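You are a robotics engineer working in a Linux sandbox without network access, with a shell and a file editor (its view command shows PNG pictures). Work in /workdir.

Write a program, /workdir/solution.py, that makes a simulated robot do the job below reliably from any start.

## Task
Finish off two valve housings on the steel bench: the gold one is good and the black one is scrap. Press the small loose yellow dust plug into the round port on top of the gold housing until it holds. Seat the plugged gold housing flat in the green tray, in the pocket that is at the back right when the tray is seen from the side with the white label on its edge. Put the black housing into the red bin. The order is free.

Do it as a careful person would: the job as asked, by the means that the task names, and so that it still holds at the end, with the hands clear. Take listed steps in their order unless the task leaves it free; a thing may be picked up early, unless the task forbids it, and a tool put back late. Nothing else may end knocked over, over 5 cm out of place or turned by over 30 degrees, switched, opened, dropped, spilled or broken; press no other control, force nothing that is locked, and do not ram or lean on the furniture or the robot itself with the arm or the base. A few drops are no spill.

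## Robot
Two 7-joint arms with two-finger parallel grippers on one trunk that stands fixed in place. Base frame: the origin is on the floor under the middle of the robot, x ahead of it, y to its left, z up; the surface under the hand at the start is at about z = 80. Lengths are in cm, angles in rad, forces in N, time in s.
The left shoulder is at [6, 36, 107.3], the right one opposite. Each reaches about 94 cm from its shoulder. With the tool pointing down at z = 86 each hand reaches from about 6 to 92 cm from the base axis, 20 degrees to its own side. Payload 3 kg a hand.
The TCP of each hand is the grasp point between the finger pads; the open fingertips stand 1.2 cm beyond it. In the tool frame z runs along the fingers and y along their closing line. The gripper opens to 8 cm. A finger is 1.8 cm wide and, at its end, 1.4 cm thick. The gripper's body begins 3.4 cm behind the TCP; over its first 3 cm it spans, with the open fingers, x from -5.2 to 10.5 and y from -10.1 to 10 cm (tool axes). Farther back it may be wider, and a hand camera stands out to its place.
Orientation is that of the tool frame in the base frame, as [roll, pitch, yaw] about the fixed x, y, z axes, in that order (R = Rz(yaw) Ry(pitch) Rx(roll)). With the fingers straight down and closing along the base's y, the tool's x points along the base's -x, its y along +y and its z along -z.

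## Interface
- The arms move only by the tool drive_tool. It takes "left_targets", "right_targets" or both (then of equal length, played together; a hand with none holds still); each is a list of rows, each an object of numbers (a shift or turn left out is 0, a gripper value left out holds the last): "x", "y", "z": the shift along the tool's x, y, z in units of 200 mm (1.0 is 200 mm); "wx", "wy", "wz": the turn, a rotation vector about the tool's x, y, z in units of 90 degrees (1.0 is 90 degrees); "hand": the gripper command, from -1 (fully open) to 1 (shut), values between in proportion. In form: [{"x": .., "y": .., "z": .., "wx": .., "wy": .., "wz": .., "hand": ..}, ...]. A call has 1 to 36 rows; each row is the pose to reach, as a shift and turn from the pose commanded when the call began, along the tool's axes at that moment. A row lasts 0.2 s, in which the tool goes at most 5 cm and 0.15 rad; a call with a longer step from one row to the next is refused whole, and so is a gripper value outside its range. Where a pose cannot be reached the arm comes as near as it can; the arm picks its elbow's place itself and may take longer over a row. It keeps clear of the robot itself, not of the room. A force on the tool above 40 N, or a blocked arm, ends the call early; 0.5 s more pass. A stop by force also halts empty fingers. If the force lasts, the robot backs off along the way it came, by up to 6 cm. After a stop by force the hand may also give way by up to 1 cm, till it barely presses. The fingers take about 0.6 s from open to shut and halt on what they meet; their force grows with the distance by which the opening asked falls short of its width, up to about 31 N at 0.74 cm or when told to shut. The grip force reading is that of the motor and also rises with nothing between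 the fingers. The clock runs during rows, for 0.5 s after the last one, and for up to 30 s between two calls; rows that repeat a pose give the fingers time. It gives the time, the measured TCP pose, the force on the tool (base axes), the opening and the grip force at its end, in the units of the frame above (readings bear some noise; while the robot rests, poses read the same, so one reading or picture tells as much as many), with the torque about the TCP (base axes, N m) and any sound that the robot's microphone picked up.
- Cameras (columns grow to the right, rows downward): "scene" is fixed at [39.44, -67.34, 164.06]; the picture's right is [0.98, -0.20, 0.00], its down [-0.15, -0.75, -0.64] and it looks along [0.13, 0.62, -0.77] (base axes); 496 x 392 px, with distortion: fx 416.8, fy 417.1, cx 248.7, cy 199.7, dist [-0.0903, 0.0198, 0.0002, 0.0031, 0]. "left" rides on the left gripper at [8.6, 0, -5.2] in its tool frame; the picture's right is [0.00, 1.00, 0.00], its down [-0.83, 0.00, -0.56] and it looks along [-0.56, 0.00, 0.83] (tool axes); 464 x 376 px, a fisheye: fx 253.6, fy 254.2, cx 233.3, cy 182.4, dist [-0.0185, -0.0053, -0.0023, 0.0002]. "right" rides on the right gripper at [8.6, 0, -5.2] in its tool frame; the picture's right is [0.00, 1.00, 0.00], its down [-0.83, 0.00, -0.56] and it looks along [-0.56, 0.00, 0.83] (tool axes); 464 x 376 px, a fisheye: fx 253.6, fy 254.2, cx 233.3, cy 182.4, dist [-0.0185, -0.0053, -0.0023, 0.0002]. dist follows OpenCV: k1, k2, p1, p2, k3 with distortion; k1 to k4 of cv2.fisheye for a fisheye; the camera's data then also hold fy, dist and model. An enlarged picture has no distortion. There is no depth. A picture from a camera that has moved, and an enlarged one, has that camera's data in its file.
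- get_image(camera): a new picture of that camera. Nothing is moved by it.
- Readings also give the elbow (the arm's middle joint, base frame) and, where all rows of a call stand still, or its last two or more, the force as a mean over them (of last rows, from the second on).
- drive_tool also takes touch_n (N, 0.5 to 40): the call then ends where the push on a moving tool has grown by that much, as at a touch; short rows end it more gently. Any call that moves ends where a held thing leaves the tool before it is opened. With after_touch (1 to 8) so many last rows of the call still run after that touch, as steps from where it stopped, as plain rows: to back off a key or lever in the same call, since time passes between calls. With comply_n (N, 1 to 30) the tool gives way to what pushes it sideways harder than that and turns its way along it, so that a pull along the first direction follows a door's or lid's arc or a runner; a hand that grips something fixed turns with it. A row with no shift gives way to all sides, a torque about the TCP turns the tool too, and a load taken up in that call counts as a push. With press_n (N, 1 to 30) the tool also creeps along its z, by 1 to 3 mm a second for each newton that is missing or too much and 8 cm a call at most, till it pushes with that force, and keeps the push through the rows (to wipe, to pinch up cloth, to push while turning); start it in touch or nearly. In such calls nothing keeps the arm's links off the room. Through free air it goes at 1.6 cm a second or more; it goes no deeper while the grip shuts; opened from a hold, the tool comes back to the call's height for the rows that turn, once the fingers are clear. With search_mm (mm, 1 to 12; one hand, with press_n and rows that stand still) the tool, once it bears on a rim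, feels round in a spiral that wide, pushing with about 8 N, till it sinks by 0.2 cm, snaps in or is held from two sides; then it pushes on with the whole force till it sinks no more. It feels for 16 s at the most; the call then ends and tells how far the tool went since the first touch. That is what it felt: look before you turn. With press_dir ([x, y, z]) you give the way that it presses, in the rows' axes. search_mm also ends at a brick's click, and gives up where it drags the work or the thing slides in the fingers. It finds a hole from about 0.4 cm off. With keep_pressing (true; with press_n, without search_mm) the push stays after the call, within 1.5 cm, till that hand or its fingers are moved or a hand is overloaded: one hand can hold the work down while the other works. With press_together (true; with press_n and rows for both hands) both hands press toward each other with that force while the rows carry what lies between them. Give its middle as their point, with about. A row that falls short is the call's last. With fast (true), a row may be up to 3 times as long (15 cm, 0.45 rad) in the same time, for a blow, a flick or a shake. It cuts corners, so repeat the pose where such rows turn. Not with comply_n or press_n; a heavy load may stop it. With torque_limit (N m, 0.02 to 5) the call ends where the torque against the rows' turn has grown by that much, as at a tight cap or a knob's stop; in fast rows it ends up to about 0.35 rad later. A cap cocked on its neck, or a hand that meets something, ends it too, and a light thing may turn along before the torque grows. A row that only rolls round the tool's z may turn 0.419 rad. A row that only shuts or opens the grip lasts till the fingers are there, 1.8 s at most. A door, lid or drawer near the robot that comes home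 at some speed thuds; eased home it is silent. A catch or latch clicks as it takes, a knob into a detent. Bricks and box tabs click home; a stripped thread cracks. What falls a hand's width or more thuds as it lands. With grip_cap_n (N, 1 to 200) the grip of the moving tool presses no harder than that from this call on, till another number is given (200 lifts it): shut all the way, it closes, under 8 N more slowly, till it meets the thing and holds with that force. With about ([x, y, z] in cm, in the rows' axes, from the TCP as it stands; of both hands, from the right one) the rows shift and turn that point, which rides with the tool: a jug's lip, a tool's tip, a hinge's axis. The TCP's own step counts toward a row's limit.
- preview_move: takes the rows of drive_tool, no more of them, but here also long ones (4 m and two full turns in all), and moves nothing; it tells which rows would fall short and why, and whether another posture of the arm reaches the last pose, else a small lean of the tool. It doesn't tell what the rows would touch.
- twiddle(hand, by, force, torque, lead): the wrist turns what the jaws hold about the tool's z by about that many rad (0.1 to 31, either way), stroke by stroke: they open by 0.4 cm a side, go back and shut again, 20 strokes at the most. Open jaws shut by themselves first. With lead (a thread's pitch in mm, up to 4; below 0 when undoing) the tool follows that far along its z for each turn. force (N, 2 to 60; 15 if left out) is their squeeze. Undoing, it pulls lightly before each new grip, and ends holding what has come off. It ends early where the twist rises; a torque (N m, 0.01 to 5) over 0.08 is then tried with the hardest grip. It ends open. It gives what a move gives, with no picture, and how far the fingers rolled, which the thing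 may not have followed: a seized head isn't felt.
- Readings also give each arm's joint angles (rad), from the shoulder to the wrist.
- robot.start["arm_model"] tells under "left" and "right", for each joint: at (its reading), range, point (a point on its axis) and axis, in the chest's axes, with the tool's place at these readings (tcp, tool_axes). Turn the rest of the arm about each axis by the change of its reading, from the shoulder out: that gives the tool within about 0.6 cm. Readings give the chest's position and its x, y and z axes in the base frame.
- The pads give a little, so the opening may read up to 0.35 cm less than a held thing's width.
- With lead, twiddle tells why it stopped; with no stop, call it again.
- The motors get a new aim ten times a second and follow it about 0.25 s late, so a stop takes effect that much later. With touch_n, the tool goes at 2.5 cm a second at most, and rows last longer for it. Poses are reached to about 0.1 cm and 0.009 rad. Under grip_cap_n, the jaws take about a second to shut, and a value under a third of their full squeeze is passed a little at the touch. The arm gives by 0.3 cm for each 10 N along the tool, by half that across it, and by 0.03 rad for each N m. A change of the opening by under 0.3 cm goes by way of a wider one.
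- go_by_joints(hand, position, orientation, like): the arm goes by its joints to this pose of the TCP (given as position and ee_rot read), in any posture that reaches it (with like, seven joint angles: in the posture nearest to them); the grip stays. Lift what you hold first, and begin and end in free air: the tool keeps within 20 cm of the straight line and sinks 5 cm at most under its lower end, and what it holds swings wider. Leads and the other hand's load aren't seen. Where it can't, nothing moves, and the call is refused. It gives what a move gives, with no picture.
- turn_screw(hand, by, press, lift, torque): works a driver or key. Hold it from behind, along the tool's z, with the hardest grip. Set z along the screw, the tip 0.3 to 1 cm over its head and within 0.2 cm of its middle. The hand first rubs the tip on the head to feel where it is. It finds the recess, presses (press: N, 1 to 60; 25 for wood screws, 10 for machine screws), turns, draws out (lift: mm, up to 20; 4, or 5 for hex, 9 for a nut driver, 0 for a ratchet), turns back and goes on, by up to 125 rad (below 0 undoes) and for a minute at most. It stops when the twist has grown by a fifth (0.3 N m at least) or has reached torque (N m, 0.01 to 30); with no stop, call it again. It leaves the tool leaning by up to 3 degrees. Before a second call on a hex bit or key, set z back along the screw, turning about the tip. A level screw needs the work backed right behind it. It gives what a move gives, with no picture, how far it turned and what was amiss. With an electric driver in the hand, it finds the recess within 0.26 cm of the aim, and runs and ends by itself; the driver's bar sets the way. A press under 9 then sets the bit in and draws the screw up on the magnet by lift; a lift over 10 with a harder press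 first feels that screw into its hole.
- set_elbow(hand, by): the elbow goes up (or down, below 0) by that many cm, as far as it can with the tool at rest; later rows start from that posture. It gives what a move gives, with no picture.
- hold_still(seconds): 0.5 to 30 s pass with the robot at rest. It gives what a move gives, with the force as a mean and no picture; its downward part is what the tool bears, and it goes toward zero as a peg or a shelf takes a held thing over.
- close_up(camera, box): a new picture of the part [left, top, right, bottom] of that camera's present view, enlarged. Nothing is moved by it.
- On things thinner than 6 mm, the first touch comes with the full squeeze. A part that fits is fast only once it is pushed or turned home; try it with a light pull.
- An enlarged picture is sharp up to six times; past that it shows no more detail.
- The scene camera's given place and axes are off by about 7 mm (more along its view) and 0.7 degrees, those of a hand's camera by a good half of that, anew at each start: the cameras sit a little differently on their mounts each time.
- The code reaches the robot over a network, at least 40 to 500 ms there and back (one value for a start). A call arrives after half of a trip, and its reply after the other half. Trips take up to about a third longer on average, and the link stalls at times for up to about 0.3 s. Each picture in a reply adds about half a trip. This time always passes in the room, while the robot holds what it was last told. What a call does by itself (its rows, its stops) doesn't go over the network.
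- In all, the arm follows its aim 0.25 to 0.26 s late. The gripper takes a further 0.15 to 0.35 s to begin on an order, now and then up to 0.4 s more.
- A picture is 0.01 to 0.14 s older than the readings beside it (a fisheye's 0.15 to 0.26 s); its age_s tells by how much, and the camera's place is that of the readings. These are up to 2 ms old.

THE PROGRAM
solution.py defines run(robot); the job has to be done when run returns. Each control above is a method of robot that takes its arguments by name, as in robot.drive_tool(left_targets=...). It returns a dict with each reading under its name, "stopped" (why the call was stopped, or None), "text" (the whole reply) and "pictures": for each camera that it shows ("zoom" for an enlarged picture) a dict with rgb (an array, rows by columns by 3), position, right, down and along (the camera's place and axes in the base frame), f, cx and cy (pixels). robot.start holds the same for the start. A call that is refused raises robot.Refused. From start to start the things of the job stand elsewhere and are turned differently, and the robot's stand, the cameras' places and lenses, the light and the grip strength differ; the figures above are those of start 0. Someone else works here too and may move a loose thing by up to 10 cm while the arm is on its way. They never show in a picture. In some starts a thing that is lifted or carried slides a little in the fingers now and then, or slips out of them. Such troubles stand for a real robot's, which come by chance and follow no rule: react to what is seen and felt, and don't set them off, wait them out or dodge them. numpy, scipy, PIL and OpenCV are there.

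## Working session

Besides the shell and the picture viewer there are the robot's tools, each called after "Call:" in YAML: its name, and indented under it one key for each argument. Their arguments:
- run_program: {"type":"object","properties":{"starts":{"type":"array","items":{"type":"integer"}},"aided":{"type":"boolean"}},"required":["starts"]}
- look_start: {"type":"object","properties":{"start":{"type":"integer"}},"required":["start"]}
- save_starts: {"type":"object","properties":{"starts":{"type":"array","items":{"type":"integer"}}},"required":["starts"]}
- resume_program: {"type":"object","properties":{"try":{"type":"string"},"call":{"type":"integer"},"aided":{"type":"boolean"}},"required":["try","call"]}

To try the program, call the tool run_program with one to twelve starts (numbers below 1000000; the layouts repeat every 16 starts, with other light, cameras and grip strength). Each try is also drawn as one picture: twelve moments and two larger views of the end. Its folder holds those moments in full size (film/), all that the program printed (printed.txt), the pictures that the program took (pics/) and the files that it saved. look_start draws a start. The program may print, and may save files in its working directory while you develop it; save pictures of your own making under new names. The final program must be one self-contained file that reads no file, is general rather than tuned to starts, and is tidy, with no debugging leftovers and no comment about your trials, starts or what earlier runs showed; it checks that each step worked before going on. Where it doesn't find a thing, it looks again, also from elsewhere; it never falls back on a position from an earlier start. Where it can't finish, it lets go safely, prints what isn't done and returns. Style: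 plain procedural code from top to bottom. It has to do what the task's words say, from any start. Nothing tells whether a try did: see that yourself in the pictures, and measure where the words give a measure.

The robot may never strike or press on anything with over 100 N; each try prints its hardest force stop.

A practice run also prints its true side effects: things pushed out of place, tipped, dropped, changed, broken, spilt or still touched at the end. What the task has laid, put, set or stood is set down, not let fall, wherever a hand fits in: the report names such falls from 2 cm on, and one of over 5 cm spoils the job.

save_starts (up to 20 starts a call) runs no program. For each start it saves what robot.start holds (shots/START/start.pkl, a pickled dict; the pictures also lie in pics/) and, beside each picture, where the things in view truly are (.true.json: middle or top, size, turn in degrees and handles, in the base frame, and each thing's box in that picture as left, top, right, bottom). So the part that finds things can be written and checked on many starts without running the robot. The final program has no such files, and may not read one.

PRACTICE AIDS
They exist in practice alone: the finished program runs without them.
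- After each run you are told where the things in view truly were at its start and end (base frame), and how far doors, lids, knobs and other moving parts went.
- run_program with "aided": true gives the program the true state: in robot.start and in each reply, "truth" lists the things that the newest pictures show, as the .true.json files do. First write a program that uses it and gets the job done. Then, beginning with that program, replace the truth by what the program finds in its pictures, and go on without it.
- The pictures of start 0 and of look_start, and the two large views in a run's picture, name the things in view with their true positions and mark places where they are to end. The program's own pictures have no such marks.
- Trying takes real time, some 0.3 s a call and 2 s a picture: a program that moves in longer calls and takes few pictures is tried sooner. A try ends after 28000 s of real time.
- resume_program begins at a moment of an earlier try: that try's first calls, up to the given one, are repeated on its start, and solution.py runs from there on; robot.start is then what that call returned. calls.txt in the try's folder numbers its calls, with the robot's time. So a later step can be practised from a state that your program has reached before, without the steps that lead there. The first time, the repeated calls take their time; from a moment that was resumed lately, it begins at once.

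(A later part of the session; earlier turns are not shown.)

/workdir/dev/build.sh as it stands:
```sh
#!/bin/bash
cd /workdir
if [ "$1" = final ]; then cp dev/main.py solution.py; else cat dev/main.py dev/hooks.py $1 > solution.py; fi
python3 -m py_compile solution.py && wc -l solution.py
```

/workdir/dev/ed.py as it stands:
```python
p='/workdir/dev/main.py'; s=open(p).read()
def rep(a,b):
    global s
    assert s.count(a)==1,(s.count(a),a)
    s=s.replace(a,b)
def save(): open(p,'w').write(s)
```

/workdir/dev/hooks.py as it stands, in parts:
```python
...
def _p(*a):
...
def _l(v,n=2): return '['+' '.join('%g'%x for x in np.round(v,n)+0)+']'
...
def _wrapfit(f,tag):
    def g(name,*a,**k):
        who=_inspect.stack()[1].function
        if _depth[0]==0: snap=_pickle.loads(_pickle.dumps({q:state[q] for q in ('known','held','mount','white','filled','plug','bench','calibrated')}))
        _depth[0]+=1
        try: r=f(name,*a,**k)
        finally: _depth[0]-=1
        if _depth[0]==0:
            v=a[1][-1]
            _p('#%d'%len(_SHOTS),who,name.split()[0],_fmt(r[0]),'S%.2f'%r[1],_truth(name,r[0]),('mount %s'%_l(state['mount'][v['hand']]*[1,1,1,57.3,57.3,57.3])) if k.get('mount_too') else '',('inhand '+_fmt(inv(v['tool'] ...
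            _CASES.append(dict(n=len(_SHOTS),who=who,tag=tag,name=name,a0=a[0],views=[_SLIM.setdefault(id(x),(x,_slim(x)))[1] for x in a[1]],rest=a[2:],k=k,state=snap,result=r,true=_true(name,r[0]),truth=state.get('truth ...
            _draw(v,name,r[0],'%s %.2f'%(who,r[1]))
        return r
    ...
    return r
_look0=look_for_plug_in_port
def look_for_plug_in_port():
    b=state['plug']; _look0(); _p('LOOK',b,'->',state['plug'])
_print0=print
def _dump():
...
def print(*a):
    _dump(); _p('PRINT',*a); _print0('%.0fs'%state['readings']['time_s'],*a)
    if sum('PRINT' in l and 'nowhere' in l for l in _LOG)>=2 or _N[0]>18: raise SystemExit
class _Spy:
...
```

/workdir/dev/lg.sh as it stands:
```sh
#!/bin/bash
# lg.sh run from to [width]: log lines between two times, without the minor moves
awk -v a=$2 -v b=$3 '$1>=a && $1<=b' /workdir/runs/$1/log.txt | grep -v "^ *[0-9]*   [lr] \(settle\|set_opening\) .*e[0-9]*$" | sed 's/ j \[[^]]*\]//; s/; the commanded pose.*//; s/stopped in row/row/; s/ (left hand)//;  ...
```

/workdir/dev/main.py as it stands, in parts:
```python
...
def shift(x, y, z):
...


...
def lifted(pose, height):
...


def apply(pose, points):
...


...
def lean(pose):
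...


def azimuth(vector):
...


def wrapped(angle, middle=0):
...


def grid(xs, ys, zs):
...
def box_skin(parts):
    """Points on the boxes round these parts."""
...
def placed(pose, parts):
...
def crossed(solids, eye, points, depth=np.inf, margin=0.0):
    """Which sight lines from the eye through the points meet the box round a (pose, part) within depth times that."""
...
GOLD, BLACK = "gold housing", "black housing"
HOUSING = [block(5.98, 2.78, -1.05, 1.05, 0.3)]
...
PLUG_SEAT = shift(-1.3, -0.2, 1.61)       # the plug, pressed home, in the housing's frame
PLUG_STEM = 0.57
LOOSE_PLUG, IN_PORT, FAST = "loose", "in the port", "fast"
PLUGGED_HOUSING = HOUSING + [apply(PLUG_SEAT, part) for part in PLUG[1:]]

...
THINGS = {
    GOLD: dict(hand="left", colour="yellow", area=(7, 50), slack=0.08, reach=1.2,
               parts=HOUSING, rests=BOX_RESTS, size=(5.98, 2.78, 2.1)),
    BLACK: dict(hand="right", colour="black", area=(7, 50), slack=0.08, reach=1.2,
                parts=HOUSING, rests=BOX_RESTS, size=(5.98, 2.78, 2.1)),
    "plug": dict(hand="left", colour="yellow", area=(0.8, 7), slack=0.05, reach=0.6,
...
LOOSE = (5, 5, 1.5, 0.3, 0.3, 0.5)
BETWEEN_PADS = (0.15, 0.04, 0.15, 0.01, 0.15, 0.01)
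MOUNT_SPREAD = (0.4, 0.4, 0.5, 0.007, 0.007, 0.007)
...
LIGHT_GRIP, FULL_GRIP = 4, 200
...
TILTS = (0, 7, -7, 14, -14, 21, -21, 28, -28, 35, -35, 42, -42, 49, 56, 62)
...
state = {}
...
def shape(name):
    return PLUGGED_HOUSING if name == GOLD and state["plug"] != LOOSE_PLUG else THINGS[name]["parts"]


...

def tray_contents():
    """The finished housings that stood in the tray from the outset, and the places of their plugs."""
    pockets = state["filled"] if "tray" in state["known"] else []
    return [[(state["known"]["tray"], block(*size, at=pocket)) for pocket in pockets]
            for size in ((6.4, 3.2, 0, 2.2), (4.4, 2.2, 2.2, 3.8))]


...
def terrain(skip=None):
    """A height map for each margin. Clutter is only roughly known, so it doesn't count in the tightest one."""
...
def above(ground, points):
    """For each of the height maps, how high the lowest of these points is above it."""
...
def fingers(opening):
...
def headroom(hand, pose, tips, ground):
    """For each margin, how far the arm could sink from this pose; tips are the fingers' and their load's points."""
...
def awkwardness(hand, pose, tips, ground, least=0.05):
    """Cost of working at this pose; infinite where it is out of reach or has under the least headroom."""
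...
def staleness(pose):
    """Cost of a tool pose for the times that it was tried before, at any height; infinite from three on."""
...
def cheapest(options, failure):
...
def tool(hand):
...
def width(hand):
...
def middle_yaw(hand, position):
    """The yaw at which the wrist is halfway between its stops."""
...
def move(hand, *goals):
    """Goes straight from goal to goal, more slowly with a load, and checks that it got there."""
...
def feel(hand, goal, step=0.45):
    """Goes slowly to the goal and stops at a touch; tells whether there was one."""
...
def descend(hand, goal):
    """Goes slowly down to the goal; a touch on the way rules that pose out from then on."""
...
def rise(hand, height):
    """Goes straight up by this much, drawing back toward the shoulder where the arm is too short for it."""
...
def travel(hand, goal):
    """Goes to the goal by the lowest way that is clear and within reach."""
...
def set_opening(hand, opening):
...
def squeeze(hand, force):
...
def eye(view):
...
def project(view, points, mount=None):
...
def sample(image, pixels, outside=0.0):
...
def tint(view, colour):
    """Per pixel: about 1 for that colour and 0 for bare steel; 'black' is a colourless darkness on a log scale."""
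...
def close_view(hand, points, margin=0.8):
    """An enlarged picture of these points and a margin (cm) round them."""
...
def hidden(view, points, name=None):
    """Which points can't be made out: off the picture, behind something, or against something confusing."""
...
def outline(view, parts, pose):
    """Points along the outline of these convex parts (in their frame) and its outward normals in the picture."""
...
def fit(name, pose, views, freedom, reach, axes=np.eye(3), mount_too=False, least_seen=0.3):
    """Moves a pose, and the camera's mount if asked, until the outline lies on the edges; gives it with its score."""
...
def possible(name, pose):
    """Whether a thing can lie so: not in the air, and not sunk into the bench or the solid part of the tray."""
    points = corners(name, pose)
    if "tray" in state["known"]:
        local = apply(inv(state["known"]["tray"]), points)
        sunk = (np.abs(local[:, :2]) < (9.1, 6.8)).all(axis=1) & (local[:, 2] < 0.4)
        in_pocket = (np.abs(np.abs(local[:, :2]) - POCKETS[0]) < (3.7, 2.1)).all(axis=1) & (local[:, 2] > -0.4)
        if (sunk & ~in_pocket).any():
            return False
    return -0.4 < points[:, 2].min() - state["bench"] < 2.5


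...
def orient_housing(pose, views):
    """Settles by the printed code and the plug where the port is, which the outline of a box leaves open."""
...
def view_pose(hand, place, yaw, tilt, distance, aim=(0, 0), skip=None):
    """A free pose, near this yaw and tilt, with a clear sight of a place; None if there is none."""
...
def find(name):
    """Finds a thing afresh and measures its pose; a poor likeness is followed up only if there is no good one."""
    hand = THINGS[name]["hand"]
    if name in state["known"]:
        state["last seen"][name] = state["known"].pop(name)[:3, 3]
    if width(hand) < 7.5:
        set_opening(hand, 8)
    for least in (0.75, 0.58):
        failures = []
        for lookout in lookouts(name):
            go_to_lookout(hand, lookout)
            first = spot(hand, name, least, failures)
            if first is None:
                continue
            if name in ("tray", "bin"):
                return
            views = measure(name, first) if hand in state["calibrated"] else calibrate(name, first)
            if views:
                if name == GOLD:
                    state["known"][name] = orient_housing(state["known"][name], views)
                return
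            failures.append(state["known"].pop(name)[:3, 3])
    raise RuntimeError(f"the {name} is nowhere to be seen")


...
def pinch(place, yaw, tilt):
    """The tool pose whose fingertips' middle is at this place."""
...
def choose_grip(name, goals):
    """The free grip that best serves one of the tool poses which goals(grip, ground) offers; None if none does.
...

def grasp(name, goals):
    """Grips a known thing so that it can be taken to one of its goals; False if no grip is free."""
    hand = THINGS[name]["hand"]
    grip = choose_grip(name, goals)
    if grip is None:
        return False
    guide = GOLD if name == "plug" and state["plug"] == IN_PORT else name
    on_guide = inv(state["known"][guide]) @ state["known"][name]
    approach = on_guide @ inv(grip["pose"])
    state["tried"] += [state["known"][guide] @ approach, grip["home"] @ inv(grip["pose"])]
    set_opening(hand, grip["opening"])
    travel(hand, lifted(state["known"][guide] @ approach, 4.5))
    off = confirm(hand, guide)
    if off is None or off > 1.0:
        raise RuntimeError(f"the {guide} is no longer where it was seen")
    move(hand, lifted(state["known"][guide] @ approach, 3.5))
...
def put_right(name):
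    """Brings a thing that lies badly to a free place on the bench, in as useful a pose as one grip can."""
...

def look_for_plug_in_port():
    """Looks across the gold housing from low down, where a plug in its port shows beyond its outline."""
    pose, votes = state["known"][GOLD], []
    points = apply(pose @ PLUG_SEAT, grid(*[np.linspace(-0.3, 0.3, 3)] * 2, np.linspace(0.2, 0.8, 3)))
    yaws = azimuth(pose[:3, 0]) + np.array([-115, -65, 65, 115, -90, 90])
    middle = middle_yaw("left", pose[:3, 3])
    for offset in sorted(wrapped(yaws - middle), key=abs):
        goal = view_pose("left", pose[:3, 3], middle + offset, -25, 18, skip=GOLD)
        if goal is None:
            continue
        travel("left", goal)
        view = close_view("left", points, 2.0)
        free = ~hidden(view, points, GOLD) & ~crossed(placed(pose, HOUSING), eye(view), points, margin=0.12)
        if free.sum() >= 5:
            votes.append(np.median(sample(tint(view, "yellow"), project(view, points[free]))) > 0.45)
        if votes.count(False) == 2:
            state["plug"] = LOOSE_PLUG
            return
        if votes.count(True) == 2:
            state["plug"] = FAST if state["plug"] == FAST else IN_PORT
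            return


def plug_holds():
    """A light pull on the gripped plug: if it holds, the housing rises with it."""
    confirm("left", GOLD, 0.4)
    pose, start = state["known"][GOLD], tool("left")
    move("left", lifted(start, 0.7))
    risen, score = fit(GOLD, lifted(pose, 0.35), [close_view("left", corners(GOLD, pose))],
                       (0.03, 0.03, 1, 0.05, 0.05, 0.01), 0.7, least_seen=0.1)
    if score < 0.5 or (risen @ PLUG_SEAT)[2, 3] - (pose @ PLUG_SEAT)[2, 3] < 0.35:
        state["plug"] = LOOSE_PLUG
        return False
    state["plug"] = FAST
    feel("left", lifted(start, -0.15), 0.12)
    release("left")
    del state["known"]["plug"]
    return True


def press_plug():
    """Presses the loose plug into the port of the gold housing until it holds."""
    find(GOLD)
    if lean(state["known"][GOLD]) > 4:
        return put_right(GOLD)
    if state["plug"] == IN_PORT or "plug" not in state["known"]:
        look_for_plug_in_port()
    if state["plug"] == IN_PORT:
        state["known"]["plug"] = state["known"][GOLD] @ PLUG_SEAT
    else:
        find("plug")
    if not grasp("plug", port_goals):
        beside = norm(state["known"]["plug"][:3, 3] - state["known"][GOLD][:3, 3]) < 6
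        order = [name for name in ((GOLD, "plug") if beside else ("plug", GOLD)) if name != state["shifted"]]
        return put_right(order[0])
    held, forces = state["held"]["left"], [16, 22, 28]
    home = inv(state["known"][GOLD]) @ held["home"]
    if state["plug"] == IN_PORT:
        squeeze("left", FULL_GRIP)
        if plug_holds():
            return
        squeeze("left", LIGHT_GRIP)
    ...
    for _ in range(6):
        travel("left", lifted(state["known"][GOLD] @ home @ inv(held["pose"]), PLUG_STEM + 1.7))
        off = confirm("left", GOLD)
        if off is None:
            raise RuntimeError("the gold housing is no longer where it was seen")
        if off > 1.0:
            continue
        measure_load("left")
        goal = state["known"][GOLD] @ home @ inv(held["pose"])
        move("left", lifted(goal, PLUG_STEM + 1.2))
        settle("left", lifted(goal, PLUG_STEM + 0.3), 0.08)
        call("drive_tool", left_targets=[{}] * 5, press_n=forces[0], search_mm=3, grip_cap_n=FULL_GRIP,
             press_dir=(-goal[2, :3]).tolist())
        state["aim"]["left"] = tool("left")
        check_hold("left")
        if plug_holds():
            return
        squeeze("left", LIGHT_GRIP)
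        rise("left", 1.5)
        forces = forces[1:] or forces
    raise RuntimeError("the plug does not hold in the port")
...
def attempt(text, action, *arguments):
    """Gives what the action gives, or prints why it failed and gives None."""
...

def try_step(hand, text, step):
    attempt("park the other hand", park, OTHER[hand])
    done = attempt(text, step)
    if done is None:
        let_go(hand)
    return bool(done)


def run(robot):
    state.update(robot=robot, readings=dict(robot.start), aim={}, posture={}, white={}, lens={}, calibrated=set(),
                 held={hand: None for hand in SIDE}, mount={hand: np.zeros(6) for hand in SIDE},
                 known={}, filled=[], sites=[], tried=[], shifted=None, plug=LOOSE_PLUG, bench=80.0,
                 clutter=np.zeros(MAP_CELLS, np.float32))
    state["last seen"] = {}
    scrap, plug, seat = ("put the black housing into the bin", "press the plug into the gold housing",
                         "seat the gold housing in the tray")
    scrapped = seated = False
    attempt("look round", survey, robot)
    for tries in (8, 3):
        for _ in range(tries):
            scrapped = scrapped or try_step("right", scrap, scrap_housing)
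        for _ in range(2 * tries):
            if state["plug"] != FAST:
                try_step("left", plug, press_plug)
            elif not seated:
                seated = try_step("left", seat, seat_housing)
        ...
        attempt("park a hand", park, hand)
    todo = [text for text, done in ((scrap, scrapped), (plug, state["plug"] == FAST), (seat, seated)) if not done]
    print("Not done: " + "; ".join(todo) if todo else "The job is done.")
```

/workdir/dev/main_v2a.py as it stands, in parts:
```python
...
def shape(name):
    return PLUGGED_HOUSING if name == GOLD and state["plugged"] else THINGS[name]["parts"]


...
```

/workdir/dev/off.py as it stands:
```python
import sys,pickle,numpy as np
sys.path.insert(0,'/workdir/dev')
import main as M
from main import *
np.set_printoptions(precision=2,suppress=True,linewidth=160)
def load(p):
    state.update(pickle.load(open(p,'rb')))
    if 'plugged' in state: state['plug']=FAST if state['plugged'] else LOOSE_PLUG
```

```bash
cd /workdir; awk '$2>1085 && $2<1100' runs/025_start38/calls.txt | cut -c1-100; dev/lg.sh 025_start38 1080 1100;  python3 - <<'EOF'
import json,glob
f=sorted(glob.glob('shots/6/pics/*scene*.true.json'))[0]
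j=json.load(open(f))
for t in (j if isinstance(j,list) else j['things']): print({k:v for k,v in t.items() if k in('name','centre','size','yaw','top')})
EOF
```

```text
505 1087.5 s drive_tool
506 1090.1 s drive_tool
507 1090.4 s close_up
508 1092.0 s drive_tool
509 1094.8 s drive_tool
510 1096.4 s drive_tool
511 1098.0 s drive_tool
512 1099.7 s drive_tool
 1088   l travel 20 [55.1 20.5 89 -136.1 -32.3 0.1] w 3.53 e1
 1090   l feel 9 [55.1 20.4 86.2 -136 -32.3 0.1] w 3.53 e1
 1090 #124 confirm plug [54.26 19.64 80.73][-135 86 -180] S1.00 err[0.2 -0.1 0] T(-46.0,93)  
 1092   l grasp 3 [55 20.4 85.2 -135.2 -32.2 0] w 3.53 e1
 1095   l feel 10 [55.1 20.4 82.2 -135.2 -32.1 0] w 3.53 e2 !! row 9: TOUCH
 1095 PRINT Could not press the plug into the gold housing this time: the hand met something on its way down to the plug
 1098   l rise 4 [55.1 20.4 87.2 -135.2 -32.1 0] w 5.13 e1
{'name': 'valve housing', 'centre': [59.5, 2.4, 81.1], 'size': [6.0, 2.8, 2.2], 'yaw': 107.0}
{'name': 'green tray fourth pocket', 'top': [74.6, 10.2, 80.8], 'size': [6.6, 3.4], 'yaw': -92.0}
{'name': 'valve housing', 'centre': [39.8, -2.1, 81.1], 'size': [6.0, 2.8, 2.1], 'yaw': 43.0}
{'name': 'reject bin', 'top': [54.0, -23.3, 80.4], 'size': [13.6, 22.1], 'yaw': 2.0}
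{'name': 'code reader', 'centre': [72.4, -14.9, 88.3], 'size': [9.3, 5.5, 16.6], 'yaw': -160.0}
{'name': 'reject bin', 'centre': [54.0, -23.3, 86.2], 'size': [15.0, 23.5, 12.5], 'yaw': 2.0}
{'name': 'dust plug', 'centre': [49.0, 23.0, 81.0], 'size': [1.5, 1.5, 2.1], 'yaw': -90.0}
{'name': 'dust plug', 'centre': [74.8, 20.9, 83.5], 'size': [1.5, 1.5, 2.1], 'yaw': -92.0}
{'name': 'valve housing', 'centre': [67.5, 32.2, 81.9], 'size': [6.0, 2.8, 2.2], 'yaw': -89.0}
{'name': 'sponge', 'centre': [71.0, -4.0, 81.6]}
{'name': 'part tray', 'centre': [71.2, 15.0, 80.8], 'size': [19.0, 14.4, 1.6], 'yaw': -92.0}
{'name': 'valve housing', 'centre': [75.0, 19.6, 81.9], 'size': [6.0, 2.8, 2.2], 'yaw': -92.0}
```

```bash
cd /workdir; cat > solution.py <<'EOF'
import numpy as np
from scipy.spatial.transform import Rotation
def run(robot):
    def show(tag,r):
        print(tag,r['left_position'],r['left_force'],r['left_wrist_torque'],r['stopped'])
    r=robot.hold_still(seconds=1); show('start',r)
    R=Rotation.from_euler('xyz',r['left_ee_rot']).as_matrix(); d=R.T@[0,0,-1]
    row=lambda s: dict(zip('xyz',(d*s/20).tolist()))
    r=robot.drive_tool(left_targets=[row(2.6)]*3); show('down',r)
    for i in range(7):
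        r=robot.drive_tool(left_targets=[row(0.2)]*5); show('step',r)
        if r['left_force'][2]>6: break
    show('still',robot.hold_still(seconds=3))
    robot.close_up(camera='scene',box=[60,20,260,178])
    robot.drive_tool(left_targets=[row(-3)]*3)
EOF
echo ok
```

```text
ok
```

Call:
resume_program:
  try: "025_start38"
  call: 508
  aided: true

```text
start 38: the program ran to its end; ended at 1110 s after 10 calls; force stops 0; side effects: none; picture: runs/028_start38/film.png
truly, at the start (base frame, cm): valve housing middle [59.5, 2.4, 81.1], turned 107.0 degrees; green tray fourth pocket top [74.6, 10.2, 80.8], turned -92.0 degrees; valve housing middle [39.8, -2.1, 81.1], turned 43.0 degrees; reject bin top [54.0, -23.3, 80.4], turned 2.0 degrees; reject bin middle [54.0, -23.3, 86.2], turned 2.0 degrees; code reader middle [72.4, -14.9, 88.3], turned -160.0 degrees; dust plug middle [74.8, 20.9, 83.5], turned -92.0 degrees; valve housing middle [67.5, 32.2, 81.9], turned -89.0 degrees; valve housing middle [75.0, 19.6, 81.9], turned -92.0 degrees; part tray middle [71.2, 15.0, 80.8], turned -92.0 degrees; route card middle [69.0, -32.0, 80.1], turned -87.0 degrees; valve housing middle [74.7, 32.4, 81.9], turned -89.0 degrees; dust plug middle [49.0, 23.0, 81.0], turned -90.0 degrees; sponge middle [71.0, -4.0, 81.6]; part tray middle [71.0, 37.0, 80.8], turned -89.0 degrees; valve housing middle [67.3, 41.6, 81.9], turned -89.0 degrees
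truly, at the end (base frame, cm): valve housing middle [44.7, -0.6, 81.1], turned 91.0 degrees; green tray fourth pocket top [74.6, 10.2, 80.8], turned -92.0 degrees; valve housing middle [53.1, -25.8, 81.5], turned 2.0 degrees; reject bin top [54.0, -23.3, 80.4], turned 2.0 degrees; dust plug middle [54.1, 19.7, 80.7], turned -46.0 degrees; valve housing middle [67.5, 32.2, 81.9], turned -88.0 degrees; part tray middle [71.2, 15.0, 80.8], turned -92.0 degrees; dust plug middle [74.8, 20.9, 83.5], turned -92.0 degrees; valve housing middle [75.0, 19.6, 81.9], turned -92.0 degrees; valve housing middle [74.7, 32.4, 81.9], turned -88.0 degrees; part tray middle [71.0, 37.0, 80.8], turned -88.0 degrees; valve housing middle [67.3, 41.6, 81.9], turned -88.0 degrees; sponge middle [71.0, -4.0, 81.6]; cell lamp switch middle [69.5, 53.2, 86.7], turned to 90.0 degrees (shut 0.0, open 90.0); parts scale tare button middle [86.6, 43.2, 81.9], slid to -0.0 (shut 0.0, open 0.2); reject bin middle [54.0, -23.3, 86.2], turned 2.0 degrees
truly, parts that move: cell lamp switch turns from 0 (shut) to 90 (open) degrees: 90 at the start, 90 to 90 on the way, 90 at the end; start button slides from 0 (shut) to 4 (open) mm: -0 at the start, -0 to -0 on the way, -0 at the end; reset button slides from 0 (shut) to 4 (open) mm: -0 at the start, -0 to -0 on the way, -0 at the end; tools drawer slides from 0 (shut) to 400 (open) mm: 0 at the start, 0 to 0 on the way, 0 at the end; ultrasonic bath timer knob turns from 0 (shut) to 270 (open) degrees: 0 at the start, 0 to 0 on the way, 0 at the end; test button slides from 0 (shut) to 4 (open) mm: -0 at the start, -0 to -0 on the way, -0 at the end; gauge plunger slides from 0 (shut) to 29 (open) mm: -0 at the start, -0 to -0 on the way, -0 at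 the end; parts scale tare button slides from 0 (shut) to 2 (open) mm: -0 at the start, -0 to -0 on the way, -0 at the end
start [55.03, 20.36, 85.13] [-0.2, -0.2, -0.1] [0.02, -0.03, 0.01] None
down [55.09, 20.35, 82.55] [0.5, -0.3, 0.0] [0.0, 0.03, -0.01] None
step [55.1, 20.37, 82.35] [0.5, 0.2, 0.8] [0.0, 0.01, -0.01] None
step [55.09, 20.35, 82.18] [-1.3, 0.1, 0.7] [0.04, -0.06, 0.0] None
step [55.1, 20.33, 82.08] [-1.9, -0.3, 3.3] [0.21, -0.24, 0.08] None
step [55.13, 20.33, 81.95] [-2.3, -1.5, 5.7] [0.4, -0.53, 0.11] None
step [55.12, 20.33, 81.88] [-3.0, -1.9, 8.2] [0.56, -0.71, 0.07] None
still [55.12, 20.33, 81.88] [-3.0, -2.6, 8.3] [0.58, -0.72, 0.06] None
```

```bash
cd /workdir/dev; cat > e1.py <<'EOF'
from ed import *
import ed
rep('''LOOSE_PLUG, IN_PORT, FAST = "loose", "in the port", "fast"\n''','')
rep('''    return PLUGGED_HOUSING if name == GOLD and state["plug"] != LOOSE_PLUG else THINGS[name]["parts"]
''','''    return PLUGGED_HOUSING if name == GOLD and state["plugged"] else THINGS[name]["parts"]
''')
rep('''    if state["plug"] == FAST and re.search(r"heard:.*\\bpop\\b", reply["text"]):
        state["plug"] = IN_PORT
''','''    if re.search(r"heard:.*\\bpop\\b", reply["text"]):
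        state["plugged"] = False
''')
rep('''BETWEEN_PADS = (0.15''','''IN_PORT = (0.05, 0.05, 0.4, 0.1, 0.1, 0.01)
BETWEEN_PADS = (0.15''')
rep('''def tray_contents():''','''def forget(name):
    if name in state["known"]:
        state["last seen"][name] = state["known"].pop(name)[:3, 3]


def tray_contents():''')
rep('''    if name in state["known"]:
        state["last seen"][name] = state["known"].pop(name)[:3, 3]
    if width(hand) < 7.5:''','''    forget(name)
    if width(hand) < 7.5:''')
rep('''            if name in ("tray", "bin"):
                return
''','''            if name in ("tray", "bin"):
                return True
''')
rep('''                    state["known"][name] = orient_housing(state["known"][name], views)
                return
''','''                    state["known"][name] = orient_housing(state["known"][name], views)
                return True
''')
rep('''    raise RuntimeError(f"the {name} is nowhere to be seen")''','''    state["searches left"][hand] -= 1
    raise RuntimeError(f"the {name} is nowhere to be seen")''')
rep('''def grasp(name, goals):
    """Grips a known thing so that it can be taken to one of its goals; False if no grip is free."""
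    hand = THINGS[name]["hand"]
    grip = choose_grip(name, goals)
    if grip is None:
        return False
    guide = GOLD if name == "plug" and state["plug"] == IN_PORT else name
''','''def grasp(name, goals, guide=None):
    """Grips a known thing so that it can be taken to one of its goals; False if no grip is free.

    On its way down the hand steers by the thing itself, or by the guide that the thing stands on.
    """
    hand, guide = THINGS[name]["hand"], guide or name
    grip = choose_grip(name, goals)
    if grip is None:
        return False
''')
rep('''    state["last seen"][name] = state["known"].pop(name)[:3, 3]
    return True
''','''    forget(name)
    return True
''')
a=ed.s.index('def look_for_plug_in_port():'); b=ed.s.index('def plug_holds():')
ed.s=ed.s[:a]+'''def look_at_port():
    """Looks across the gold housing from low down, where a plug in its port shows beyond its outline.

    Gives the pictures that show yellow there, or None if the port is seen to be bare.
    """
    pose, shown, bare = state["known"][GOLD], [], []
    points = apply(pose @ PLUG_SEAT, grid(*[np.linspace(-0.3, 0.3, 3)] * 2, np.linspace(0.2, 0.8, 3)))
    yaws = azimuth(pose[:3, 0]) + np.array([-115, -65, 65, 115, -90, 90])
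    middle = middle_yaw("left", pose[:3, 3])
    forget("plug")
    for offset in sorted(wrapped(yaws - middle), key=abs):
        goal = view_pose("left", pose[:3, 3], middle + offset, -25, 18, skip=GOLD)
        if goal is None:
            continue
        travel("left", goal)
        view = close_view("left", points, 2.0)
        free = ~hidden(view, points, GOLD) & ~crossed(placed(pose, HOUSING), eye(view), points, margin=0.12)
        if free.sum() >= 5:
            yellow = np.median(sample(tint(view, "yellow"), project(view, points[free])))
            (shown if yellow > 0.45 else bare).append(view)
        if 2 in (len(shown), len(bare)):
            break
    return shown if len(shown) >= len(bare) else None


def stands_in_port(views):
    """Fits an upright plug to pictures of the port; notes its pose if it matches."""
    guess = state["known"][GOLD] @ lifted(PLUG_SEAT, PLUG_STEM / 2)
    pose, score = fit("plug", guess, views, IN_PORT, 0.6, least_seen=0.15)
    if score > 0.7 and norm(pose[:3, 3] - guess[:3, 3]) < 0.6:
        state["known"]["plug"] = pose
    return "plug" in state["known"]


def sweep_housing():
    """Brushes along the top of the gold housing, where the plug can't be made out, toward free room."""
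    housing, ground, tips, options = state["known"][GOLD], terrain(), box_skin(fingers(0.4)), []
    for way, yaw, tilt in itertools.product((1, -1), (0, 180), TILTS):
        ends = [housing @ pinch((way * x, 0, 1.35 + 0.9 * np.sin(np.radians(abs(tilt)))), yaw, tilt) for x in (-5, 3)]
        landing = apply(housing, [(way * 5.5, 0, -1.05)])
        cost = max(awkwardness("left", pose, tips, ground) for pose in ends) + staleness(ends[0]) + abs(tilt) / 20
        cost += norm(landing[0, :2] - np.mean(state["sites"], axis=0)) / 5 + max(0, -above(ground, landing)[2])
        options.append((cost, ends))
    start, end = cheapest(options, "the hand can't get at the top of the gold housing")
    state["tried"].append(start)
    travel("left", lifted(start, 4))
    set_opening("left", 0.4)
    descend("left", start)
    feel("left", end)
    rise("left", 5)


'''+ed.s[b:]
rep('''        state["plug"] = LOOSE_PLUG
        return False
    state["plug"] = FAST
''','''        return False
    state["plugged"] = True
''')
rep('''    find(GOLD)
    if lean(state["known"][GOLD]) > 4:
        return put_right(GOLD)
    if state["plug"] == IN_PORT or "plug" not in state["known"]:
        look_for_plug_in_port()
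    if state["plug"] == IN_PORT:
        state["known"]["plug"] = state["known"][GOLD] @ PLUG_SEAT
    else:
        find("plug")
    if not grasp("plug", port_goals):
''','''    find(GOLD)
    find("tray")
    housing = state["known"][GOLD]
    if lean(housing) > 4:
        return put_right(GOLD)
    in_port = norm(state["known"].get("plug", housing)[:3, 3] - housing[:3, 3]) < 4 and look_at_port()
    if not (stands_in_port(in_port) if in_port else attempt("find the plug", find, "plug")):
        return sweep_housing()
    if not grasp("plug", port_goals, GOLD if in_port else None):
''')
rep('''        beside = norm(state["known"]["plug"][:3, 3] - state["known"][GOLD][:3, 3]) < 6
''','''        beside = norm(state["known"]["plug"][:3, 3] - housing[:3, 3]) < 6
''')
rep('''    if state["plug"] == IN_PORT:
        squeeze("left", FULL_GRIP)''','''    if in_port:
        squeeze("left", FULL_GRIP)''')
rep('''        goal = state["known"][GOLD] @ home @ inv(held["pose"])
        move("left", lifted(goal, PLUG_STEM + 1.2))
''','''        goal = state["known"][GOLD] @ home @ inv(held["pose"])
        if headroom("left", goal, box_skin(fingers(width("left"))), terrain())[0] < 0:
            raise RuntimeError("the plug sits too deep between the fingers")
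        move("left", lifted(goal, PLUG_STEM + 1.2))
''')
rep('''        look_for_plug_in_port()
        return state["plug"] == FAST
''','''        if look_at_port() is None:
            state["plugged"] = False
        return state["plugged"]
''')
rep('''def try_step(hand, text, step):
''','''def try_step(hand, text, step):
    if state["searches left"][hand] <= 0:
        return False
''')
rep('''shifted=None, plug=LOOSE_PLUG, bench=80.0,''','''shifted=None, plugged=False, bench=80.0,''')
rep('''    state["last seen"] = {}
''','''    state["last seen"], state["searches left"] = {}, dict(left=3, right=3)
''')
rep('''    for tries in (8, 3):
''','''    for tries in (8, 3):
        state["searches left"] = dict(left=3, right=2)
''')
rep('''            if state["plug"] != FAST:
''','''            if not state["plugged"]:
''')
rep('''(plug, state["plug"] == FAST)''','''(plug, state["plugged"])''')
save()
EOF
python3 e1.py
sed -i "s/'filled','plug','bench'/'filled','plugged','bench'/" hooks.py
python3 - <<'EOF'
s=open('/workdir/dev/hooks.py').read()
s=s.replace('''_look0=look_for_plug_in_port
def look_for_plug_in_port():
    b=state['plug']; _look0(); _p('LOOK',b,'->',state['plug'])
''','''_look0=look_at_port
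def look_at_port():
    r=_look0(); _p('LOOK',None if r is None else len(r)); return r
''').replace("'nowhere' in l for l in _LOG)>=2","'nowhere' in l for l in _LOG)>=4")
open('/workdir/dev/hooks.py','w').write(s)
s=open('/workdir/dev/off.py').read()
s=s.replace("    if 'plugged' in state: state['plug']=FAST if state['plugged'] else LOOSE_PLUG","    if 'plug' in state: state['plugged']=state.pop('plug')!='loose'")
open('/workdir/dev/off.py','w').write(s)
EOF
cat > tail_port.py <<'EOF'

# ======== test of the recoveries: the hand itself lets the plug fall just above the housing ========
_call1=call
_DROPS=[2]
_RNG=[None]
def call(control,**k):
    if _RNG[0] is None: _RNG[0]=np.random.default_rng(int(abs(sum(state['robot'].start['left_position'])+sum(state['robot'].start['left_force'])*7+sum(state['robot'].start['right_wrist_torque'])*131)*1000))
    if 'search_mm' in k and _DROPS[0]>0:
        rng=_RNG[0]; _DROPS[0]-=1; h='left'
        mode=int(rng.integers(0,4))
        d=[np.zeros(3),np.r_[rng.normal(0,0.2,2),1.0],state['known'][GOLD][:3,:3]@np.r_[rng.uniform(0.5,3),rng.uniform(-0.3,0.6),0.3],np.r_[rng.normal(0,0.3,2),0.2]][mode]
        move(h,shift(*d)@state['aim'][h])
        r=_call1('drive_tool',left_targets=[{'hand':1-(width(h)+0.8)/4}]*3)
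        _p('DROP plug mode',mode,_l(d),_l(tool(h)[:3,3],1))
        state['aim'][h]=tool(h)
        _call1('drive_tool',left_targets=[{}]*3)
        state['held'][h]=None
        state['last seen']['plug']=np.r_[tool(h)[:2,3],state['bench']+1]
        raise RuntimeError('TEST drop of the plug, mode %d'%mode)
    return _call1(control,**k)
scrap_housing=lambda: True
EOF
./build.sh dev/tail_port.py; grep -n "IN_PORT\|LOOSE_PLUG\|FAST" main.py
```

```text
1624 solution.py
177:IN_PORT = (0.05, 0.05, 0.4, 0.1, 0.1, 0.01)
1323:    pose, score = fit("plug", guess, views, IN_PORT, 0.6, least_seen=0.15)
```

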